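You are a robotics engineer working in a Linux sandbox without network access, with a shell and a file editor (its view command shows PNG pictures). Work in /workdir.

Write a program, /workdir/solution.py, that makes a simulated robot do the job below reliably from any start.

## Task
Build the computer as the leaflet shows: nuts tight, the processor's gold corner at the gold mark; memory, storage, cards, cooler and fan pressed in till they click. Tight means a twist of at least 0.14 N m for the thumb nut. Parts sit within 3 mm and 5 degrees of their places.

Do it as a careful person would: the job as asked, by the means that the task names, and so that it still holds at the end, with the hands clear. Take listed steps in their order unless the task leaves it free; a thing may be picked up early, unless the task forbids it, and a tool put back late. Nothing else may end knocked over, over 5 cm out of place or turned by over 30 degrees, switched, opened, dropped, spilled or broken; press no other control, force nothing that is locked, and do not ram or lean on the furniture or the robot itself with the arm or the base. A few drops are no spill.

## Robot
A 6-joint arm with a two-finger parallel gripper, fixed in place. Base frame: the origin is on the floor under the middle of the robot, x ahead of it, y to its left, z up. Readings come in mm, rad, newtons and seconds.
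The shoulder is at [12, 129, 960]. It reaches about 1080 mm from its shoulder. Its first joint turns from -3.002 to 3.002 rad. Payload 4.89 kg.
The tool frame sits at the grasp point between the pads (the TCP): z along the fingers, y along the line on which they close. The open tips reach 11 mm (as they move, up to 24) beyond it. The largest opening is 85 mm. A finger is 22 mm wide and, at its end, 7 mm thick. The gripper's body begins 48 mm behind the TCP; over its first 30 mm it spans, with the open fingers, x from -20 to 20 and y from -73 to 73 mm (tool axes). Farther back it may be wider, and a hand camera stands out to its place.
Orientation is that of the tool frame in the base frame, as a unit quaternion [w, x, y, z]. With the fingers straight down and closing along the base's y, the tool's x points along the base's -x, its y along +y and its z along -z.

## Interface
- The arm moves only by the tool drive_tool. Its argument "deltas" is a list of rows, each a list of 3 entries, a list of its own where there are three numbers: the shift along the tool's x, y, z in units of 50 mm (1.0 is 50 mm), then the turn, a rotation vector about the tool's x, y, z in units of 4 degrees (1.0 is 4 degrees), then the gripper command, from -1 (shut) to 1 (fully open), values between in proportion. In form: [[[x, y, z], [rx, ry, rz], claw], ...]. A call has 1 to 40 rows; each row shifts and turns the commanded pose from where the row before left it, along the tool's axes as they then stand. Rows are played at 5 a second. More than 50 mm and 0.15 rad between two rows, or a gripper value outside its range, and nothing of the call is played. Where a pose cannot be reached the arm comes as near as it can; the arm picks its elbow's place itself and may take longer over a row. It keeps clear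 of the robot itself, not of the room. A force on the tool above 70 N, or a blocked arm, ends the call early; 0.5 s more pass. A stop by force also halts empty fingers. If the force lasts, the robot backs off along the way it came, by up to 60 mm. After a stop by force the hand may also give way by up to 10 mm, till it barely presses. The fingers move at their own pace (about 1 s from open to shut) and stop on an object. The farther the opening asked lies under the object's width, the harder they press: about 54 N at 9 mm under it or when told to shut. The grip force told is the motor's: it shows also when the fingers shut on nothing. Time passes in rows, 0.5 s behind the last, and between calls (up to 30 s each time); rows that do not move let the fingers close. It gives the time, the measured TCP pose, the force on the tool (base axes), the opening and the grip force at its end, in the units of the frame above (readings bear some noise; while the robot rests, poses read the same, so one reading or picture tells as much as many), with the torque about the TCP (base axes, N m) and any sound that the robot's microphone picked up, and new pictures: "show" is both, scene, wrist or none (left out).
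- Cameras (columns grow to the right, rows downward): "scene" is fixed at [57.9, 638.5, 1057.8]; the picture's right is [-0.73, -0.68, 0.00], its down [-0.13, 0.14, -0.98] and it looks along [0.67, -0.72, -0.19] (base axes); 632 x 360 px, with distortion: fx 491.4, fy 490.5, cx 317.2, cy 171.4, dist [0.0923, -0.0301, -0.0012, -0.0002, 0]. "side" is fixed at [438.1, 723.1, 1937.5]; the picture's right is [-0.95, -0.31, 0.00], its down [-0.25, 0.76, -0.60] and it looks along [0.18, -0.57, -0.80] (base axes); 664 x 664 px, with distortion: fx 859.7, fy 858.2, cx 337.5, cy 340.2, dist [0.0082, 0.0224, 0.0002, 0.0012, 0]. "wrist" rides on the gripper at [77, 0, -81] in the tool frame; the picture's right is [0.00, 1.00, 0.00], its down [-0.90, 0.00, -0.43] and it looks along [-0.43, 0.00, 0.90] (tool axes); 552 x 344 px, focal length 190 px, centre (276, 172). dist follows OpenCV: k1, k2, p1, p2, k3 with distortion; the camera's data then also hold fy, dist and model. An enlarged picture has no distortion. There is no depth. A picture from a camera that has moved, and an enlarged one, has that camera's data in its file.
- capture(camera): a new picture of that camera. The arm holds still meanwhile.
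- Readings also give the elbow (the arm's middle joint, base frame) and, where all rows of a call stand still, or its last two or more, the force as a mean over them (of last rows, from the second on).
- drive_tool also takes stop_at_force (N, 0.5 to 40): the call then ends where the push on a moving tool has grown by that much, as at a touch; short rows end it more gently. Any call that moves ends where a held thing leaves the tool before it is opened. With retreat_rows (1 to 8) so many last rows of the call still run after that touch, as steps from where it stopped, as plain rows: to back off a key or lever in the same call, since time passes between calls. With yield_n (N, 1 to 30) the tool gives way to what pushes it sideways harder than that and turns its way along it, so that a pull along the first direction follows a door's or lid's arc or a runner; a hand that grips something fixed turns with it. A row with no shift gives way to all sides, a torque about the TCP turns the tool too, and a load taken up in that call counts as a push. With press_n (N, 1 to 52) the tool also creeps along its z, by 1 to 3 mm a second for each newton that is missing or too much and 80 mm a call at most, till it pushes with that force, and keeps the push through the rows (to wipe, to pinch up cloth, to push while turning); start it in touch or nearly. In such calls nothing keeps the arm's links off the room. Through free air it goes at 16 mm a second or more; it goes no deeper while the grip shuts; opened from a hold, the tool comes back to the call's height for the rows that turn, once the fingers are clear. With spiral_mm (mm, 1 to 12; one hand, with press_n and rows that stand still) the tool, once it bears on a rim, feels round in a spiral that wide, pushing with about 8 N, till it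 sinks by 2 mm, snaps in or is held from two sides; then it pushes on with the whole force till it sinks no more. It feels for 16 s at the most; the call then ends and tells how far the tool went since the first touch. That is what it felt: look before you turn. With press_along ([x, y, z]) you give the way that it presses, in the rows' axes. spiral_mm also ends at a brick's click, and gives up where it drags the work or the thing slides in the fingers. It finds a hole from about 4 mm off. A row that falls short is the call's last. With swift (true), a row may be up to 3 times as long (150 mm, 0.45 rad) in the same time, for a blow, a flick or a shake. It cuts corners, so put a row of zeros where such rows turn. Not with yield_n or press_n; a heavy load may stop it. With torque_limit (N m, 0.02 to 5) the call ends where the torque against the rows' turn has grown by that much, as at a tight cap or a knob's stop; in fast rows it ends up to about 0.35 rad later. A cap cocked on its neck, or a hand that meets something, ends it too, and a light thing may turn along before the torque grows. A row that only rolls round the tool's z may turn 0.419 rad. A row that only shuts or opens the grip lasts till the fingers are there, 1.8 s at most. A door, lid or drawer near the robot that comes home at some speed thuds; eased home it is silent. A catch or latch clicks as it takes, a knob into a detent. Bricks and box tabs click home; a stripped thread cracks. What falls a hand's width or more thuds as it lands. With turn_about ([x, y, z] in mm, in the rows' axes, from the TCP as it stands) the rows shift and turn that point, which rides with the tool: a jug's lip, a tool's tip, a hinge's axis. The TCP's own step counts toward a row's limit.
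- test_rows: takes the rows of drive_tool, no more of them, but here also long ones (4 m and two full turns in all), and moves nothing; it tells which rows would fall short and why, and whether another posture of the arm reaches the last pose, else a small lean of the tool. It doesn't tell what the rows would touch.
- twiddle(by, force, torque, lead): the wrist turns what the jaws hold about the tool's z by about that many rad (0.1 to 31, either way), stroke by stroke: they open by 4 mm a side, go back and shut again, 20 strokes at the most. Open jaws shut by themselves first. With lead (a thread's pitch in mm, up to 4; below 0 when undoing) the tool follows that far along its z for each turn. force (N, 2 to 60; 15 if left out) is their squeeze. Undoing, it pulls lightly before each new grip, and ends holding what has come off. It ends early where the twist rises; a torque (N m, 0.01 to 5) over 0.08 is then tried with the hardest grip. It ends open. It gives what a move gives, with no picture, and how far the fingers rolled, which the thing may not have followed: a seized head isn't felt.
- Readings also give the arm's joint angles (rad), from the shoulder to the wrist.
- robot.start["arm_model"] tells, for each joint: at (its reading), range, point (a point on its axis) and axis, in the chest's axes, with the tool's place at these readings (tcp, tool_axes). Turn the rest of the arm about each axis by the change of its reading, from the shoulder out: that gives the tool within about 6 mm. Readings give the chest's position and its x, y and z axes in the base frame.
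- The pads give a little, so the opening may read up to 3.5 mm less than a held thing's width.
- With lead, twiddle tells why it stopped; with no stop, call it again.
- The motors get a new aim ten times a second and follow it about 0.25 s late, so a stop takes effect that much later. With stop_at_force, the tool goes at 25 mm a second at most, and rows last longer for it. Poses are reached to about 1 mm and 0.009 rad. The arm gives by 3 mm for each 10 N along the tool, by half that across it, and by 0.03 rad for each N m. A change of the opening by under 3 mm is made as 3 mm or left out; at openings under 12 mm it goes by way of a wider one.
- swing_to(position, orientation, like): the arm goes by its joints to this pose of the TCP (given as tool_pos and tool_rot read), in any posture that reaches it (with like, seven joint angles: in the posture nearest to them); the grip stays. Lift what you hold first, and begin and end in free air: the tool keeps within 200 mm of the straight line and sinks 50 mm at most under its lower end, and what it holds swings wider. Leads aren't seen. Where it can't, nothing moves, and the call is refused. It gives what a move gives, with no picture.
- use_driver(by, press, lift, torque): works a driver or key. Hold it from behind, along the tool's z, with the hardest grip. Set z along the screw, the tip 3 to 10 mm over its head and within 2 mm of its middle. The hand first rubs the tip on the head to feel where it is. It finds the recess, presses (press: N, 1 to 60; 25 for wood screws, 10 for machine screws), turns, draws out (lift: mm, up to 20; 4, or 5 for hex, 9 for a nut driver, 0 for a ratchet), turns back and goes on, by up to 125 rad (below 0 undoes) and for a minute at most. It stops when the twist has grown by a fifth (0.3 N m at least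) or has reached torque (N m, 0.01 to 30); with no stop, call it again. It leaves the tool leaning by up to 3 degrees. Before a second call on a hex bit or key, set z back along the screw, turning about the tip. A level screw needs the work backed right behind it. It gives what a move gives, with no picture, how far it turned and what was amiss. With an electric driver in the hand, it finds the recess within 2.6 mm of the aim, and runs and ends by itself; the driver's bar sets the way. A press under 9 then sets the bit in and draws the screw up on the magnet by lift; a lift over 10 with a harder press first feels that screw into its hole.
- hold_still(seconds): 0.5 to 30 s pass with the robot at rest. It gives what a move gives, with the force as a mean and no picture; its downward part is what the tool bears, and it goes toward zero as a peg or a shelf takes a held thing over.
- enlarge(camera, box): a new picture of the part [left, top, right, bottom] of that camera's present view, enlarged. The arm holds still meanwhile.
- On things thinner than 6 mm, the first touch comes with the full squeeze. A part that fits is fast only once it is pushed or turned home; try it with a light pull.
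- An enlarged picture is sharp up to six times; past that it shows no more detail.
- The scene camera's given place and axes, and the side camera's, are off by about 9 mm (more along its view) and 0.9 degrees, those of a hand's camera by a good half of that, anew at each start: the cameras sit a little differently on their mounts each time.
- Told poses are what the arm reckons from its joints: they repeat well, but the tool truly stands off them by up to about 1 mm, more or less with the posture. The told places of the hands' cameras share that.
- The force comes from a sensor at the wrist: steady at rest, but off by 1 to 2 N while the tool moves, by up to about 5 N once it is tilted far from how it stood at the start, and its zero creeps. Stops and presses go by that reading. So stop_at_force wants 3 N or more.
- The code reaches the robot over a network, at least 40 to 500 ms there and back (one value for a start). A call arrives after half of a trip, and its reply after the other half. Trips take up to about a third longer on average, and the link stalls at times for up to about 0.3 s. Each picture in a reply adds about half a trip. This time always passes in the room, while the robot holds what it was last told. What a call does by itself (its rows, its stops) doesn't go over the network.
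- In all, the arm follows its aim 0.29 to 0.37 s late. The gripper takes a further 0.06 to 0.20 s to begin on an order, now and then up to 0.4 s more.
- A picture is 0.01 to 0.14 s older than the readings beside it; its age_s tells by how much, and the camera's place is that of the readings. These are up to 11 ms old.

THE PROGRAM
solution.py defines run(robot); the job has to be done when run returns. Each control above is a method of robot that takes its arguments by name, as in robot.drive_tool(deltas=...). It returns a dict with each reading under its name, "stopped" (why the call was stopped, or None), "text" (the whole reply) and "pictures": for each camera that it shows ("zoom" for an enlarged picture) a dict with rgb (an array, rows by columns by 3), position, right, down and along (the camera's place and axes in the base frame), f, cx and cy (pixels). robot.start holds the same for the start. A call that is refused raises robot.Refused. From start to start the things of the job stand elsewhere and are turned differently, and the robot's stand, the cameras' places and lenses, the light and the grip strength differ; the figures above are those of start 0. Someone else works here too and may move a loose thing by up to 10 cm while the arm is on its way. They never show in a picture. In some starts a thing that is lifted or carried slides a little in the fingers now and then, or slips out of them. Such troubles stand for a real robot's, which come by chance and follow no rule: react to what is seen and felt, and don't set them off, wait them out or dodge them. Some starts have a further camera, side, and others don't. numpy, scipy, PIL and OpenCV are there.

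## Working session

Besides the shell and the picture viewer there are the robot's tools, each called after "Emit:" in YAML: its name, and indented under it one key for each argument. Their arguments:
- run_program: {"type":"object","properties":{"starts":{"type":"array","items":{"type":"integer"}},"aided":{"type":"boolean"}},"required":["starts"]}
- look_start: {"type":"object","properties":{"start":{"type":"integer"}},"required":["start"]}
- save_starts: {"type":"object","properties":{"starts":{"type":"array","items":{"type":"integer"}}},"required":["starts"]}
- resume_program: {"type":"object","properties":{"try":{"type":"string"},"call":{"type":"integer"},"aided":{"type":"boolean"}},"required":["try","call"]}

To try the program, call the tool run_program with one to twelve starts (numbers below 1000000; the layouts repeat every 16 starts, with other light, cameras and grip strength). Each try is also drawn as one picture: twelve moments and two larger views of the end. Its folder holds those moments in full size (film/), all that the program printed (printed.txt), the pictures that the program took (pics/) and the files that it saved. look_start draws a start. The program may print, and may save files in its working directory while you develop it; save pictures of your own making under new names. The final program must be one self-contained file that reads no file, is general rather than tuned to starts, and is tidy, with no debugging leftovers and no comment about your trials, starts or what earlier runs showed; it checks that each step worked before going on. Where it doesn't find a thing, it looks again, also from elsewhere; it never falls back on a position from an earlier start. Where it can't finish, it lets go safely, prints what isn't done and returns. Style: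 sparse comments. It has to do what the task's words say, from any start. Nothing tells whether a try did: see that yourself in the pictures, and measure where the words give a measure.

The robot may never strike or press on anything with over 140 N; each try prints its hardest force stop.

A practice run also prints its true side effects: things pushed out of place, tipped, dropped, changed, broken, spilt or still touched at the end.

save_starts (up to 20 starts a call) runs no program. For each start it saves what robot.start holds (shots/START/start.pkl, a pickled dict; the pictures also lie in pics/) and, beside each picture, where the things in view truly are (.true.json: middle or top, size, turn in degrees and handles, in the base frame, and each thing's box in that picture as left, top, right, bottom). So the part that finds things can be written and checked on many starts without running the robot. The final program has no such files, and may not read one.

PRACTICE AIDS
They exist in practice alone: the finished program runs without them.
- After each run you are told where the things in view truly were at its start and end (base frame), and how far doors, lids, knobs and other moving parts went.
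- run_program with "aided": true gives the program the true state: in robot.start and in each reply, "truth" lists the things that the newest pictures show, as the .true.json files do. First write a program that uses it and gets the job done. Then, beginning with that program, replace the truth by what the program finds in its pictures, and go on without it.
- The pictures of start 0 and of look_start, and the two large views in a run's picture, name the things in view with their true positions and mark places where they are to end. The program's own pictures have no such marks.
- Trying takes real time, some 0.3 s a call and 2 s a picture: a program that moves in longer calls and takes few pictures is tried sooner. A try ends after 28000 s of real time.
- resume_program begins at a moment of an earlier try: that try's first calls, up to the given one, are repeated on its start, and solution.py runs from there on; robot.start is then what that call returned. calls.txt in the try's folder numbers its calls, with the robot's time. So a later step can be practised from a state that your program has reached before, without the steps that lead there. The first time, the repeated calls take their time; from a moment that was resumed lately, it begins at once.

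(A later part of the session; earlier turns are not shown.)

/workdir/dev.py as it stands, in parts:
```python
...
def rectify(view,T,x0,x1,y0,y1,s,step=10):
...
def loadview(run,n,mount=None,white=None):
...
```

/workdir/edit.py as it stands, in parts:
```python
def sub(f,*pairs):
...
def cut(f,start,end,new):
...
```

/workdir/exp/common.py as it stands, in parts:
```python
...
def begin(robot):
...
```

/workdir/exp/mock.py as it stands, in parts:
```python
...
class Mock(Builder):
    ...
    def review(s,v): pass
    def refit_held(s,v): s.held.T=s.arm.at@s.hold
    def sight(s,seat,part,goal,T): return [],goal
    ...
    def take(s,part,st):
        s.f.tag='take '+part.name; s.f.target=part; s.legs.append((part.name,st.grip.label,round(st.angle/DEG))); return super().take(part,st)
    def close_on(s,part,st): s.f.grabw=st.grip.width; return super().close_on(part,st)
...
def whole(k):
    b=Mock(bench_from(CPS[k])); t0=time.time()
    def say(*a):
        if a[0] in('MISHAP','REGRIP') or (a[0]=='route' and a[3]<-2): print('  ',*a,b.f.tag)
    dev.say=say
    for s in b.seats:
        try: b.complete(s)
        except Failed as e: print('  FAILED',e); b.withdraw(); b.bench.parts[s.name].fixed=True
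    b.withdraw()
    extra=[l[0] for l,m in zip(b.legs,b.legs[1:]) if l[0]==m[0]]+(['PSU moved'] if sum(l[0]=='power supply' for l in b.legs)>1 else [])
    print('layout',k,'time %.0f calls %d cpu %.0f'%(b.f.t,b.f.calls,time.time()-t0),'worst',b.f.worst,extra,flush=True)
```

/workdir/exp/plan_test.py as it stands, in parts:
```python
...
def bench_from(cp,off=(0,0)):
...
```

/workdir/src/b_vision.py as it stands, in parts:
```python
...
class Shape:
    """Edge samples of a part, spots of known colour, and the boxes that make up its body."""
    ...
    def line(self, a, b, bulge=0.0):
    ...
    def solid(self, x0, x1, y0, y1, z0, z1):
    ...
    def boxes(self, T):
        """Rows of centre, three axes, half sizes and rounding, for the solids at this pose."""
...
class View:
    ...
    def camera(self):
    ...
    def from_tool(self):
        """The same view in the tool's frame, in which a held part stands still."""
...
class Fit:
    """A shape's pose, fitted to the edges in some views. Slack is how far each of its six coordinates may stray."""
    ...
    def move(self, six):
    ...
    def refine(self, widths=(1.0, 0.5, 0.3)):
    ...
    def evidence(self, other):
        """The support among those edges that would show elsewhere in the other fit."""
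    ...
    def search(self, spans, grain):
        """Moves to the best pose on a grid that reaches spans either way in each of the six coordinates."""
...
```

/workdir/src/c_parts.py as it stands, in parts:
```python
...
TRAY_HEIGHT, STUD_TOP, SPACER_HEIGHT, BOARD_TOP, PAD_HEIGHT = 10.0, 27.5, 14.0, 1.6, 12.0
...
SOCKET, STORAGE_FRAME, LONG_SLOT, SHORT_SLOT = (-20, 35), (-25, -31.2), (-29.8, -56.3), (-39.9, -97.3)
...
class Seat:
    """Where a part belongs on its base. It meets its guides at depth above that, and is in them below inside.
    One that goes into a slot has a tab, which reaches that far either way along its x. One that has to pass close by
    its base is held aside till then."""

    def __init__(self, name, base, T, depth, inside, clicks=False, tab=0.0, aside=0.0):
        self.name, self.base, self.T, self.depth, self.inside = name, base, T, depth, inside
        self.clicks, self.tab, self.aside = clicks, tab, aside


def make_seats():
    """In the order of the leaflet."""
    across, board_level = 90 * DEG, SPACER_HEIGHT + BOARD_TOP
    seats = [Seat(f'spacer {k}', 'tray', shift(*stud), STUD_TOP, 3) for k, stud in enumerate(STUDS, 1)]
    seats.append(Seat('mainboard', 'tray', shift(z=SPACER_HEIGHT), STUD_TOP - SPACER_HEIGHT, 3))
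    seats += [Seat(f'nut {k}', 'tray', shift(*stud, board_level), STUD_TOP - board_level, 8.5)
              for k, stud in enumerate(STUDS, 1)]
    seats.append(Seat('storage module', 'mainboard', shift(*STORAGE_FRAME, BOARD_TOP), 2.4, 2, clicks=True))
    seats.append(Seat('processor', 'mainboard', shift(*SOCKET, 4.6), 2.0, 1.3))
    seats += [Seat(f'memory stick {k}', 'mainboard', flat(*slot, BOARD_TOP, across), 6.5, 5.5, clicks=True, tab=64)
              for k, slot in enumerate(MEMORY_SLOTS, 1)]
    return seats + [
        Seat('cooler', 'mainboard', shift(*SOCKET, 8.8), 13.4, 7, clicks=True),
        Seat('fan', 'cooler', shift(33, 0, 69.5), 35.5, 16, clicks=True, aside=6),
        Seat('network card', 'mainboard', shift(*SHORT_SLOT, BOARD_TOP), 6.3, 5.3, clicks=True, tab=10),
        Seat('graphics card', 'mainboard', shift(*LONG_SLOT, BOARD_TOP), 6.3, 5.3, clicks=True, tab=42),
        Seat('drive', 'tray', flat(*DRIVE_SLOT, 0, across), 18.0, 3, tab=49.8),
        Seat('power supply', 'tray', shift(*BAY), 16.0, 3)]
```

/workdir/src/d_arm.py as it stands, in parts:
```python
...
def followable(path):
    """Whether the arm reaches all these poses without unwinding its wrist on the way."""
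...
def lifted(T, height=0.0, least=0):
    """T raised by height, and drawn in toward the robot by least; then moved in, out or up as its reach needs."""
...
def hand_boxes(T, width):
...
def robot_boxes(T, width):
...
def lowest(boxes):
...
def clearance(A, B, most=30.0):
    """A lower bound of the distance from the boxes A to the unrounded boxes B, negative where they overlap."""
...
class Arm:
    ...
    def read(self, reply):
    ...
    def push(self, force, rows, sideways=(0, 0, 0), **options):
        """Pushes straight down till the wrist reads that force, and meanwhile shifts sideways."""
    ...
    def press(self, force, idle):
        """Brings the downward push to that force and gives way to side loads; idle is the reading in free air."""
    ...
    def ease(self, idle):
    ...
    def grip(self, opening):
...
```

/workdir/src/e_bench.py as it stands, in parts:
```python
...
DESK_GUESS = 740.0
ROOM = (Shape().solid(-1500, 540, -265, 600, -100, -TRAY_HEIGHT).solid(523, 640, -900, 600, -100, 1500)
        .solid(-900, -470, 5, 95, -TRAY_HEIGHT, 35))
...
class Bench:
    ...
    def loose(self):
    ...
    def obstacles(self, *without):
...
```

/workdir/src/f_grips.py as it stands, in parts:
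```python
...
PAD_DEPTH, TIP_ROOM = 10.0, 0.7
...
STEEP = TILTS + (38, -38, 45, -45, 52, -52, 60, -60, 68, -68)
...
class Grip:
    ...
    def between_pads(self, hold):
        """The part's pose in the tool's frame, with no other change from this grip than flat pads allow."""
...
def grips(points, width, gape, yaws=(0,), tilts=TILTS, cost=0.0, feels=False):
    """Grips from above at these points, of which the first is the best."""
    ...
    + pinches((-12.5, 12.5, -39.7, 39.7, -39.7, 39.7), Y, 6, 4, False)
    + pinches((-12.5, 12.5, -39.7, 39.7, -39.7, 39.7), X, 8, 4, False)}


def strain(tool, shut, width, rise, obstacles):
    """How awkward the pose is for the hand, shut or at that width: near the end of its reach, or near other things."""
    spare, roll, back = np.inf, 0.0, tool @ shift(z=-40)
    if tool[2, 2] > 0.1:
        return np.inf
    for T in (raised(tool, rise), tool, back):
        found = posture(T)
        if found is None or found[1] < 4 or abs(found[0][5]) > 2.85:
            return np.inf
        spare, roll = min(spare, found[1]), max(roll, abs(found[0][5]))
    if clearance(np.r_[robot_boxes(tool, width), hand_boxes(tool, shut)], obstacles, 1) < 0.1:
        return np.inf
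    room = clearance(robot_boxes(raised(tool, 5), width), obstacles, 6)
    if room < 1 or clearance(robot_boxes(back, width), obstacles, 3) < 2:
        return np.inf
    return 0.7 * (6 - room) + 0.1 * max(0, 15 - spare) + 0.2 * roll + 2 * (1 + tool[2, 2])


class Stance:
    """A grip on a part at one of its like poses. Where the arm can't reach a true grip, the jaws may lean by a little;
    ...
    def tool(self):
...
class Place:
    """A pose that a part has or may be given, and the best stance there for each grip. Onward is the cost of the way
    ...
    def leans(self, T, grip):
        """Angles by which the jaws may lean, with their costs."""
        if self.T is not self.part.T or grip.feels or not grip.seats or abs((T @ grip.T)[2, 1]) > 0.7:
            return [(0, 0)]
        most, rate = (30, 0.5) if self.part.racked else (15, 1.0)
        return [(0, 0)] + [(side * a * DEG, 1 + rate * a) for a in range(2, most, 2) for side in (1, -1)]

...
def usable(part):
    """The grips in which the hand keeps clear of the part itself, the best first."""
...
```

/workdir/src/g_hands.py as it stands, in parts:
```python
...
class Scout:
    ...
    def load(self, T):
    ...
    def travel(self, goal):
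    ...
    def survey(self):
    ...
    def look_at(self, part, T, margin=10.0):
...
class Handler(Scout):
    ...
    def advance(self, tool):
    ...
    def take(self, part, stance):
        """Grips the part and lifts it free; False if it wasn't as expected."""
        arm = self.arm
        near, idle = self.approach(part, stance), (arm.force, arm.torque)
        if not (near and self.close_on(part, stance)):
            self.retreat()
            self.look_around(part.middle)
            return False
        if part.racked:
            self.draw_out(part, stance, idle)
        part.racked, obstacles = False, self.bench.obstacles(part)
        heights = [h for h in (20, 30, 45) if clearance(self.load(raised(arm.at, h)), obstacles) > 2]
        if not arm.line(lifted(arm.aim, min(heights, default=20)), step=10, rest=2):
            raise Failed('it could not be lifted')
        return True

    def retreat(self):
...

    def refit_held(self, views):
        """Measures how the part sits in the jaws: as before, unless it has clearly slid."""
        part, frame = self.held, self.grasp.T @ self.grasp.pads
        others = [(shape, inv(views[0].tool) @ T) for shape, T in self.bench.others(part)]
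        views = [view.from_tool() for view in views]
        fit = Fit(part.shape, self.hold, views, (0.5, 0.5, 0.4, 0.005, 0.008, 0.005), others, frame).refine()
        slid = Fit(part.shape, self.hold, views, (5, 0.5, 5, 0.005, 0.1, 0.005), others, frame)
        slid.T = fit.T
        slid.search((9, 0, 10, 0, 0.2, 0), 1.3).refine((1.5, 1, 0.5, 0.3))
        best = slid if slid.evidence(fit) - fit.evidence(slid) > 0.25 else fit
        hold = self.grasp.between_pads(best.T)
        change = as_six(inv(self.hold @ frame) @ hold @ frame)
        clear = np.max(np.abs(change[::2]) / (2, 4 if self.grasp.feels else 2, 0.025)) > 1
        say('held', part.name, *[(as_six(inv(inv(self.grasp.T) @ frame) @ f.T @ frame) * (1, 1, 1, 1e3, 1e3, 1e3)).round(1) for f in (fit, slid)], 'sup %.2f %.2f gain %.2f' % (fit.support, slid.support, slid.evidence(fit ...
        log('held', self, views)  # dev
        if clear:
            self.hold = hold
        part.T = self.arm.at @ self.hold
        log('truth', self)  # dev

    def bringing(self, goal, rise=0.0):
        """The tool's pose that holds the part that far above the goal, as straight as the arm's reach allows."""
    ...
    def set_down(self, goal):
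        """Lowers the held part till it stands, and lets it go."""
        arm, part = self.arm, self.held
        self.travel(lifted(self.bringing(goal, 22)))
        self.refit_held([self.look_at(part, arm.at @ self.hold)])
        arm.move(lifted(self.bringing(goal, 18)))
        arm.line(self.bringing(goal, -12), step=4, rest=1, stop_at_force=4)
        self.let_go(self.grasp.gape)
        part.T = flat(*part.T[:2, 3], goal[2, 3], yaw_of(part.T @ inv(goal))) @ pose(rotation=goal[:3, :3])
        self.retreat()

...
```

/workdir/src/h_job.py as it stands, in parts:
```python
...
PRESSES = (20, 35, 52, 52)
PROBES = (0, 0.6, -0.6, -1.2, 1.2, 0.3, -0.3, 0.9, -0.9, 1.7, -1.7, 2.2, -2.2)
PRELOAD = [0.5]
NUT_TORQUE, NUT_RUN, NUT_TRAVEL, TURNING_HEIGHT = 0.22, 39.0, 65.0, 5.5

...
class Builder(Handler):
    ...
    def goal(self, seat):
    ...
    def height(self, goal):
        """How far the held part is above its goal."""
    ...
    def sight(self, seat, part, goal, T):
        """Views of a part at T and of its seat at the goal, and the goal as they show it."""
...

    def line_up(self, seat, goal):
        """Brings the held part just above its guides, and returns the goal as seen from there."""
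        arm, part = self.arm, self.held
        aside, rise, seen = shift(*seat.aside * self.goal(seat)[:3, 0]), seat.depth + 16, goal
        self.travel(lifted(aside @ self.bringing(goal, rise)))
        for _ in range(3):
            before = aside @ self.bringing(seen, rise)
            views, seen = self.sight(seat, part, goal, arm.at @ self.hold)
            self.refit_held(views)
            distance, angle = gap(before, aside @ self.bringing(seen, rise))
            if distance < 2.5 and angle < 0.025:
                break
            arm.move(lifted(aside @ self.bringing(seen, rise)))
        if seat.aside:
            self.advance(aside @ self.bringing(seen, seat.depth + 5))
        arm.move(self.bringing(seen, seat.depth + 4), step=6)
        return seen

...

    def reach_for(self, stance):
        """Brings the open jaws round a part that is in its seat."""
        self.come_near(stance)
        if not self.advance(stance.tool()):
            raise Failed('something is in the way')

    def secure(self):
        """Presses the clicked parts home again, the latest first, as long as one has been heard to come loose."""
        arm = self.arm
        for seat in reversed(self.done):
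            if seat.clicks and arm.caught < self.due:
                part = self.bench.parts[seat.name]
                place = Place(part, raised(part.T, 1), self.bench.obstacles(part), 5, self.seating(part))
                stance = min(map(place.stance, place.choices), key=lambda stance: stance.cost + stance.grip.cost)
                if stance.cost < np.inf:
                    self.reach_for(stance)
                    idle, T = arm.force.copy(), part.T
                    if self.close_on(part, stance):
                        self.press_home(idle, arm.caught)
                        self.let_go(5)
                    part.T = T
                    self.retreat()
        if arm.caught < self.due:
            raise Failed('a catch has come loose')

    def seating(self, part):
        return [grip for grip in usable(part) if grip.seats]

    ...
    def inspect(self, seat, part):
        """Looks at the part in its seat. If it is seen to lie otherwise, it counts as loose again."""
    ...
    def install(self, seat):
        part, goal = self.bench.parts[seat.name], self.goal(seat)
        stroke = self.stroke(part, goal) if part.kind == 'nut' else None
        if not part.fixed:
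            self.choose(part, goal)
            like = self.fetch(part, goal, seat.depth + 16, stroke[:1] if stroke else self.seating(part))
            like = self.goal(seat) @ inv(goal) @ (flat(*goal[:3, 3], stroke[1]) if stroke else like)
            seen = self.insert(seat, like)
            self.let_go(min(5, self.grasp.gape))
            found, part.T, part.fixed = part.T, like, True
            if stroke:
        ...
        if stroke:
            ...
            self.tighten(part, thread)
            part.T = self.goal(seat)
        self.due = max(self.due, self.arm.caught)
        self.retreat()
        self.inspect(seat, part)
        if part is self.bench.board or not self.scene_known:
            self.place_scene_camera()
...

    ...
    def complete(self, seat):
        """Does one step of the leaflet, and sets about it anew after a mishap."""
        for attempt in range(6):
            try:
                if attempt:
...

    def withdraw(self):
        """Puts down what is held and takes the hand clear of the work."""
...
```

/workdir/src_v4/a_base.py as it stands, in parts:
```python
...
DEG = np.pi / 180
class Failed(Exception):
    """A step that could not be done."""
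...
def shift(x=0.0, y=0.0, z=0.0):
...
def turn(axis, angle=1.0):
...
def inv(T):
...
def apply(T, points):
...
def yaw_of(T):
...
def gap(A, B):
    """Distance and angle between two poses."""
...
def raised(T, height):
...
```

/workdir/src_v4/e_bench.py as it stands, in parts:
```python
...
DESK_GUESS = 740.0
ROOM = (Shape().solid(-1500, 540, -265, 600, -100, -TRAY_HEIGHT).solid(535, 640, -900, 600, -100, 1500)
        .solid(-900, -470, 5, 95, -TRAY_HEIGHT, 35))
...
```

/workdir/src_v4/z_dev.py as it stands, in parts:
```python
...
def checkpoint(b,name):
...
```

```bash
cd /workdir && python3 - <<'E'
from edit import *
cut('h_job.py','PROBES = ','NUT_TORQUE,','''OFFSETS = (0, 0, 1.5, -1.5, 0, 3, -3)
''')
cut('h_job.py','    def line_up(self','    def reach_for(self','''    def line_up(self, seat, goal, doubt):
        """Brings the held part just above its guides, and returns the goal as seen from there."""
        arm, part = self.arm, self.held
        aside, rise, seen = shift(*seat.aside * self.goal(seat)[:3, 0]), seat.depth + 16, goal
        self.travel(lifted(aside @ self.bringing(goal, rise)))
        for _ in range(3):
            before = aside @ self.bringing(seen, rise)
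            views, seen = self.sight(seat, part, goal, arm.at @ self.hold)
            self.refit_held(views, doubt)
            distance, angle = gap(before, aside @ self.bringing(seen, rise))
            if distance < 2.5 and angle < 0.025:
                break
            arm.move(lifted(aside @ self.bringing(seen, rise)))
        if seat.aside:
            self.advance(aside @ self.bringing(seen, seat.depth + 6))
        if self.advance(self.bringing(seen, seat.depth + 5)):
            arm.move(arm.aim)
        return seen

    def sink(self, goal, force, idle):
        """Presses the held part down with that force till it clicks or goes no deeper."""
        arm = self.arm
        for _ in range(6):
            before = self.height(goal)
            arm.press(force, idle)
            resting = before - self.height(goal) < 1.5 and arm.force[2] - idle[2] > 0.6 * force
            if resting or self.height(goal) < -3 or arm.caught > self.due:
                break

    def drive_in(self, seat, goal, idle):
        """Presses harder and harder: a part that clicks till it does, if the grip is over its middle; others till they
        are inside."""
        central = seat.clicks and np.hypot(*self.grasp.point[:2]) < 20
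        for force in PRESSES if seat.clicks else PRESSES[:seat.tab > 0]:
            inside = self.height(goal) < seat.inside
            on_mouth = seat.tab and self.height(goal) < seat.depth + 3
            if self.arm.caught > self.due or not (central if inside else on_mouth):
                break
            self.sink(goal, force, idle)

    def insert(self, seat, goal):
        """Lowers the held part into its guides, feeling for them if it meets their rim, and presses it home."""
        arm = self.arm
        for attempt, offset in enumerate(OFFSETS if seat.tab else (0,) * 4):
            seen = self.line_up(seat, goal, attempt > 0)
            idle = arm.force.copy()
            arm.line(self.bringing(seen @ shift(offset), -4), step=4, rest=1, stop_at_force=5)
            say('TOUCH', seat.name, 'height %.1f' % self.height(seen))  # dev
            if self.height(seen) > seat.inside and (attempt or not seat.tab):
                arm.push(idle[2] + 11, 8, spiral_mm=3)
            self.drive_in(seat, seen, idle)
            arm.ease(idle)
            say('RESULT', seat.name, 'caught', arm.caught - self.due, 'height %.1f' % self.height(seen))  # dev
            if arm.caught > self.due or self.height(seen) < seat.inside:
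                return seen
            arm.move(raised(arm.aim, seat.depth + 7 - self.height(seen)), step=8)
        raise Failed('it would not go in')

    def press_on(self, part):
        """Presses on the top of a part in its seat with the shut fingertips; True if it clicks."""
        arm, caught = self.arm, self.arm.caught
        place = Place(part, raised(part.T, 2), self.bench.obstacles(part), 30, FINGER_PRESSES[part.kind])
        stance = min(map(place.stance, place.choices), key=lambda stance: stance.cost + stance.grip.cost)
        say('PRESS_ON', part.name, stance.grip.label, stance.cost)  # dev
        if stance.cost < np.inf:
            arm.opening = 0
            self.travel(raised(stance.tool(), 28))
            idle = arm.force.copy()
            self.advance(raised(stance.tool(), -6))
            for force in PRESSES:
                if arm.caught <= caught:
                    arm.press(force, idle)
            arm.ease(idle)
            arm.move(raised(stance.tool(), 28))
        return arm.caught > caught

''')
cut('h_job.py','    def secure(self):','    def seating(self','''    def secure(self):
        """Presses the clicked parts home again, the latest first, as long as one has been heard to come loose."""
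        for seat in reversed(self.done):
            if seat.clicks and self.arm.caught < self.due:
                self.press_on(self.bench.parts[seat.name])
        if self.arm.caught < self.due:
            raise Failed('a catch has come loose')

''')
sub('h_job.py','''        self.due = max(self.due, self.arm.caught)
        self.retreat()
        self.inspect(seat, part)
''','''        self.retreat()
        if seat.clicks and self.arm.caught <= self.due and not self.press_on(part):
            part.T = part.last = part.T @ turn(Y, np.pi * (part.kind == 'fan'))
            part.fixed = False
            raise Failed('it would not click')
        self.due = max(self.due, self.arm.caught)
        self.inspect(seat, part)
''')
sub('f_grips.py','''def strain(''','''FINGER_PRESSES = {kind: grips([(0, 0, top + PAD_DEPTH)], 0, 0, (90, -90, 45, -45, 135, -135), STEEP[:13])
                  for kind, top in {'storage module': 14, 'memory stick': 36, 'cooler': 105, 'fan': 39.7,
                                    'network card': 58, 'graphics card': 68}.items()}


def strain(''')
sub('f_grips.py',"""X, 8, 4, False)}

""","""X, 8, 4, False)}""")
sub('c_parts.py','6.5, 5.5, clicks','6.5, 1.5, clicks','BOARD_TOP), 6.3, 5.3, clicks=True, tab=10','BOARD_TOP), 6.3, 1.5, clicks=True, tab=True','6.3, 5.3, clicks=True, tab=42','6.3, 3, clicks=True, tab=True','tab=64','tab=True','tab=49.8','tab=True','tab=0.0','tab=False',
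 "shift(*SOCKET, 4.6), 2.0, 1.3)","shift(*SOCKET, 4.6), 2.0, 1.2)",
 '''One that goes into a slot has a tab, which reaches that far either way along its x. One that has to pass close by
    its base is held aside till then."""''','''One with a tab goes into a narrow slot along its x. One that has to pass close by its base is held aside till
    then."""''')
sub('h_job.py','PRESSES[:seat.tab > 0]','PRESSES[:seat.tab]')
cut('g_hands.py','    def refit_held(self','        hold = self.grasp.between_pads(best.T)','''    def refit_held(self, views, doubt=False):
        """Measures how the part sits in the jaws: as before, unless it has clearly slid or there is doubt."""
        part, frame = self.held, self.grasp.T @ self.grasp.pads
        others = [(shape, inv(views[0].tool) @ T) for shape, T in self.bench.others(part)]
        views = [view.from_tool() for view in views]
        fit = best = Fit(part.shape, self.hold, views, (0.5, 0.5, 0.4, 0.005, 0.008, 0.005), others, frame).refine()
        for spans, grain in (((9, 0, 10, 0, 0.2, 0), 1.3), ((20, 0, 20, 0, 0.6, 0), 2.5)):
            slid = Fit(part.shape, self.hold, views, (5, 0.5, 5, 0.005, 0.1, 0.005), others, frame)
            slid.T = fit.T
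            slid.search(spans, grain).search((3, 0, 3, 0, 0.06, 0), 1).refine((1.5, 1, 0.5, 0.3))
            best = slid if slid.evidence(best) - best.evidence(slid) > 0.25 else best
            if best.support > 0.55:
                break
''')
sub('g_hands.py','''(2, 4 if self.grasp.feels else 2, 0.025)) > 1''','''(2, 4 if self.grasp.feels else 2, 0.025)) > (0.4 if doubt else 1)''')
sub('g_hands.py','''        self.refit_held([self.look_at(part, arm.at @ self.hold)])
        arm.move(lifted(self.bringing(goal, 18)))''','''        self.refit_held([self.look_at(part, arm.at @ self.hold)])
        self.advance(lifted(self.bringing(goal, 18)))''')
s=open('exp/mock.py').read().replace('st.angle/DEG','st.lean/DEG').replace('def refit_held(s,v)','def refit_held(s,v,d=0)').replace("extra=[l[0] for","print('   leans',[l for l in b.legs if l[2]]); extra=[l[0] for"); open('exp/mock.py','w').write(s)
E
sed -n '/^GRIPS/,/^def strain/p' src/f_grips.py | tail -12; time bash exp/mockall.sh
```

```text
    + pinches((-19.7, 19.7, -74.8, 74.8, 0, 81.7), X, seats=False),
    'cooler': grips([(0, y, 90) for y in (0, 12, -12, 24, -24)], 40, 12, (90, -90), STEEP)
    + pinches((-20, 20, -41.4, 41.4, 60, 105), X, 8, 4, False) + pinches((-20, 20, -41.4, 41.4, 66, 105), Y, 3, 5, False),
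    'fan': grips([(x, 0, 22) for x in (0, 2, -2)], 79.5, 6, (0,), STEEP)
    + pinches((-12.5, 12.5, -39.7, 39.7, -39.7, 39.7), Y, 6, 4, False)
    + pinches((-12.5, 12.5, -39.7, 39.7, -39.7, 39.7), X, 8, 4, False)}
FINGER_PRESSES = {kind: grips([(0, 0, top + PAD_DEPTH)], 0, 0, (90, -90, 45, -45, 135, -135), STEEP[:13])
                  for kind, top in {'storage module': 14, 'memory stick': 36, 'cooler': 105, 'fan': 39.7,
                                    'network card': 58, 'graphics card': 68}.items()}


def strain(tool, shut, width, rise, obstacles):
   leans []
layout 0 time 867 calls 355 cpu 8 worst (np.float64(1.1), 'insert storage module') []
   route 125 0 -6.0 insert storage module
   leans []
layout 1 time 897 calls 362 cpu 10 worst (np.float64(0.5), 'insert storage module') ['cooler']
   leans [('graphics card', ([5, -7, 59], [0.5, 0.0, -0.9], 'y'), 24), ('drive', ([-15, 0, 58], [0.6, 0.0, -0.8], 'y'), 12)]
layout 2 time 985 calls 391 cpu 31 worst (np.float64(1.1), 'insert storage module') ['cooler']
   route 125 0 -5.9 insert power supply
   leans []
layout 3 time 865 calls 350 cpu 9 worst (np.float64(1.1), 'insert storage module') []
   leans [('memory stick 1', ([0, 0, 30], [0.0, 0.0, -1.0], 'y'), -10), ('graphics card', ([5, -7, 59], [0.4, 0.0, -0.9], 'y'), 8)]
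layout 4 time 887 calls 367 cpu 16 worst (np.float64(0.6), 'take fan') ['cooler']
   route 125 0 -3.5 take storage module
   route 125 0 -5.9 insert storage module
   leans [('memory stick 1', ([0, 0, 30], [0.0, 0.0, -1.0], 'y'), -14)]
layout 5 time 879 calls 357 cpu 18 worst (np.float64(1.1), 'insert storage module') []
   route 125 0 -6.0 insert storage module
   leans [('network card', ([0, -2, 50], [0.5, 0.0, -0.9], 'y'), 6), ('graphics card', ([-10, -7, 59], [0.4, 0.0, -0.9], 'y'), 26), ('drive', ([0, 0, 58], [0.5, 0.0, -0.9], 'y'), 18)]
layout 6 time 1160 calls 449 cpu 38 worst (np.float64(0.2), 'take fan') ['cooler', 'fan', 'fan']
   route 125 0 -5.8 insert storage module
   leans [('memory stick 1', ([-15, 0, 30], [0.1, 0.0, -1.0], 'y'), -8), ('fan', ([2, 0, 22], [-0.9, 0.0, -0.4], 'y'), -2)]
layout 8 time 870 calls 356 cpu 18 worst (np.float64(0.5), 'insert storage module') []
   leans []
layout 9 time 882 calls 356 cpu 13 worst (np.float64(0.5), 'insert storage module') []
   MISHAP storage module Failed('found no way to grip it') tighten nut 4
  FAILED storage module: found no way to grip it
   leans []
layout 12 time 884 calls 358 cpu 88 worst (np.float64(0.8), 'take spacer 3') ['mainboard']
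   leans [('graphics card', ([5, -7, 59], [0.5, 0.0, -0.9], 'y'), 16)]
layout 13 time 1012 calls 396 cpu 25 worst (np.float64(0.7), 'take fan') ['cooler', 'fan']
   leans []
layout 14 time 853 calls 350 cpu 7 worst (np.float64(1.1), 'insert storage module') []
real	3m10.392s
user	4m41.432s
sys	0m0.323s
```

```bash
cd /workdir && python3 - <<'E'
from exp.mock import *
b=bench_from(CPS[12]); p=b.parts['storage module']; rel=inv(b.tray.T)@p.T; print(rel[:3,3].round(),round(yaw_of(rel)/DEG), 'psu',(inv(b.tray.T)@b.parts['power supply'].T)[:3,3].round())
wall=Shape().solid(523,640,-900,600,-100,1500).boxes(b.tray.T); rest=np.concatenate([s.boxes(T) for s,T in b.others(p)])
res=[]
for g in usable(p):
  for S in p.alike:
    for lean in (0,6,-6,12,-12,18,-18):
        if lean and (g.feels or not g.seats): continue
        st=Stance(g,p.T@S,lean*DEG,p.shape); T=st.tool()
        if T[2,2]>.1 or not followable([T,raised(T,20)]) or lowest(hand_boxes(T,st.opening))<b.desk: continue
        R=robot_boxes(T,st.opening); 
        res.append((round(min(clearance(R,wall),clearance(R,rest)),1),round(clearance(R[:-5],wall)),[round(clearance(R[k:][:1],wall)) for k in(-3,-2,-1)],round(clearance(R,rest)),g.label,lean,g.seats))
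for l in (0,6,12,18):
    print(*sorted([r for r in res if abs(r[5])==l],key=lambda r:-r[0])[:3],sep='\n')
E
```

```text
[479.  57. -11.] -84 psu [ 393. -162.  -11.]
(np.float64(-7.8), 8, [10, 9, 30], -8, ([0, 0, 14], [0.0, 0.3, -1.0], 'x'), 0, True)
(np.float64(-9.9), 9, [11, 10, 30], -10, ([0, 2, 12], [-0.0, -0.3, -1.0], 'x'), 0, False)
(np.float64(-9.9), 9, [11, 10, 30], -10, ([0, -2, 12], [0.0, 0.3, -1.0], 'x'), 0, False)
(np.float64(-19.3), -18, [-19, -18, 5], -5, ([14, 0, 17], [-0.1, 0.0, -1.0], 'y'), 6, True)
(np.float64(-19.3), -18, [-19, -18, 5], -5, ([-14, 0, 17], [0.1, 0.0, -1.0], 'y'), -6, True)
(np.float64(-19.3), -19, [-19, -18, 7], 5, ([34, 0, 17], [0.0, 0.0, -1.0], 'y'), 6, True)
(np.float64(-4.3), -3, [2, 0, 30], -4, ([26, 0, 17], [0.0, 0.0, -1.0], 'y'), -12, True)
(np.float64(-4.3), -3, [2, 0, 30], -4, ([-26, 0, 17], [0.0, 0.0, -1.0], 'y'), 12, True)
(np.float64(-6.2), -6, [1, -1, 30], -6, ([34, 0, 17], [0.3, 0.0, -1.0], 'y'), 12, True)
(np.float64(-3.5), 2, [26, 25, 30], -4, ([26, 0, 17], [0.0, 0.0, -1.0], 'y'), 18, True)
(np.float64(-3.5), 2, [26, 25, 30], -4, ([-26, 0, 17], [0.0, 0.0, -1.0], 'y'), -18, True)
(np.float64(-3.5), 2, [27, 26, 30], -4, ([34, 0, 17], [0.0, 0.0, -1.0], 'y'), 18, True)
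```

```bash
cd /workdir && python3 - <<'E'
from dev import *
ims=[]
for s in (60,48,61,53):
    run='runs/023_start%d'%s; d=pickle.load(open(sorted(glob.glob(run+'/cp*.pkl'))[0],'rb')); tray=d['parts']['tray'][0]; m=d['cams']['wrist']['mount']
    vs=[loadview(run,int(re.findall(r'v(\d+)',f)[-1]),m) for f in sorted(glob.glob(run+'/v0[0-3]*.pkl'))]
    vs=[v for v in vs if abs(apply(inv(tray),v.camera[:3,3])[0]-400)<60 and v.f>390 and v.n<d['calls']-1]
    v=min(vs,key=lambda v:v.centre[1]*-1); print(s,v.n,apply(inv(tray),v.camera[:3,3]).round())
    ims.append(rectify(v,tray@shift(z=-10),440,600,-60,200,1.8,20))
cv2.imwrite('/tmp/s.png',np.hstack(ims)[...,::-1])
E
```

```text
60 20 [ 402. -232.  391.]
48 15 [ 401. -224.  398.]
61 15 [ 404. -228.  398.]
53 15 [ 404. -233.  395.]
```

View /tmp/s.png

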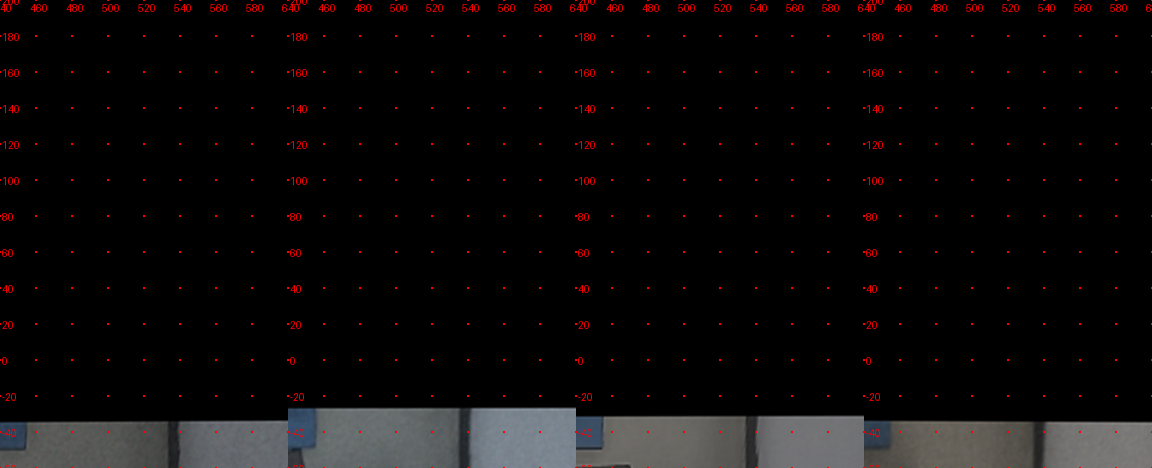

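```bash
cd /workdir && python3 - <<'E'
from dev import *
ims=[]
for s in (60,48,61,53):
    run='runs/023_start%d'%s; d=pickle.load(open(sorted(glob.glob(run+'/cp*.pkl'))[0],'rb')); tray=d['parts']['tray'][0]; m=d['cams']['wrist']['mount']
    vs=[loadview(run,int(re.findall(r'v(\d+)',f)[-1]),m) for f in sorted(glob.glob(run+'/v0[0-3]*.pkl'))]
    vs=[v for v in vs if abs(apply(inv(tray),v.camera[:3,3])[0]-400)<60 and v.f>390 and v.n<d['calls']-1]
    a=[rectify(v,tray@shift(z=-10),430,610,-330,220,1.0,50) for v in vs]
    ims.append(np.where(a[0].sum(2,keepdims=True)>0,a[0],a[-1]))
cv2.imwrite('/tmp/s.png',np.hstack(ims)[...,::-1])
E
```

```text
(no output)
```

View /tmp/s.png

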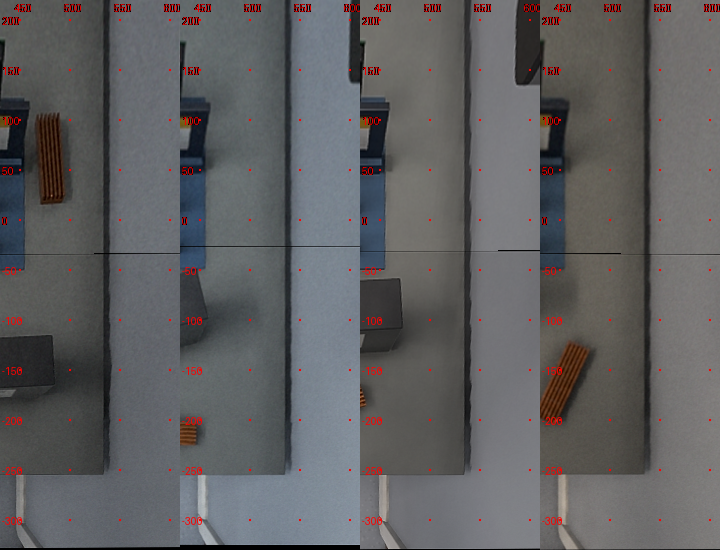

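```bash
cd /workdir && python3 - <<'E'
from edit import *
sub('e_bench.py','.solid(523, 640,','.solid(535, 640,')
sub('f_grips.py','(30, 0.5) if self.part.racked else (15, 1.0)','(30, 0.5) if self.part.racked else (21, 1.0)')
E
python3 - <<'E'
from exp.mock import *
b=bench_from(CPS[12]); p=b.parts['storage module']; ob=b.obstacles(p)
t=time.time(); pl=Place(p,p.T,ob)
r=[(round(pl.stance(g).cost+g.cost,1),g.label,round(pl.stance(g).lean/DEG)) for g in usable(p)]; print(*sorted(r)[:5],sep='\n'); print(time.time()-t)
whole(12)
E
```

```text
(np.float64(17.7), ([-26, 0, 17], [0.0, 0.0, -1.0], 'y'), -12)
(np.float64(18.0), ([-34, 0, 17], [-0.1, 0.0, -1.0], 'y'), -10)
(np.float64(18.0), ([26, 0, 17], [0.0, 0.0, -1.0], 'y'), 12)
(np.float64(18.1), ([-34, 0, 17], [0.0, 0.0, -1.0], 'y'), -12)
(np.float64(18.3), ([34, 0, 17], [0.1, 0.0, -1.0], 'y'), 10)
7.642398357391357
   leans [('storage module', ([-26, 0, 17], [0.0, 0.0, -1.0], 'y'), -12)]
layout 12 time 906 calls 364 cpu 21 worst (np.float64(0.8), 'take spacer 3') ['mainboard']
```

```bash
cd /workdir && cat >> exp/common.py <<'E'
def now(b): return float(b.arm.text.split('\n')[0][6:])
def seeded(robot): return np.random.default_rng(int(abs(robot.start['pictures']['scene']['position'][0])*100))
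def shortcut(b,S):
    b.survey(); checkpoint(b,'surveyed')
    S['mainboard'].T=np.eye(4); S['mainboard'].depth=STUD_TOP
    return attempt(b,S['mainboard'])
E
python3 - <<'E'
from edit import *
sub('h_job.py','        for attempt in range(6):\n            try:','        for attempt in range(TRIES):\n            try:')
sub('h_job.py','OFFSETS = (','TRIES = 6\nOFFSETS = (')
E
cat > exp/short.py <<'E'
TRIES=2; OFFSETS=OFFSETS[:4]
def run(robot):
    b,arm,P,S=begin(robot); rng=seeded(robot)
    shallow,finger=rng.random(2)<.5; say('VARIANT shallow',shallow,'finger',finger)
    if shallow:
        old=Place.leans
        Place.leans=lambda s,T,g: old(s,T,g)[:1 if s.part.kind in('graphics card','drive') and g.point[2]<60 else None]
    if finger:
        drive=b.drive_in
        b.drive_in=lambda seat,goal,idle: None if seat.clicks and b.height(goal)<seat.inside else drive(seat,goal,idle)
    if not shortcut(b,S): return
    for s in b.seats[9:]:
        if now(b)<1000 or s.name in('graphics card','drive') and now(b)<1150: attempt(b,s)
    b.withdraw(); say('END',len(b.done),now(b)); print('done',len(b.done),now(b))
E
./mk.sh exp/short.py
```

```text
(no output)
```

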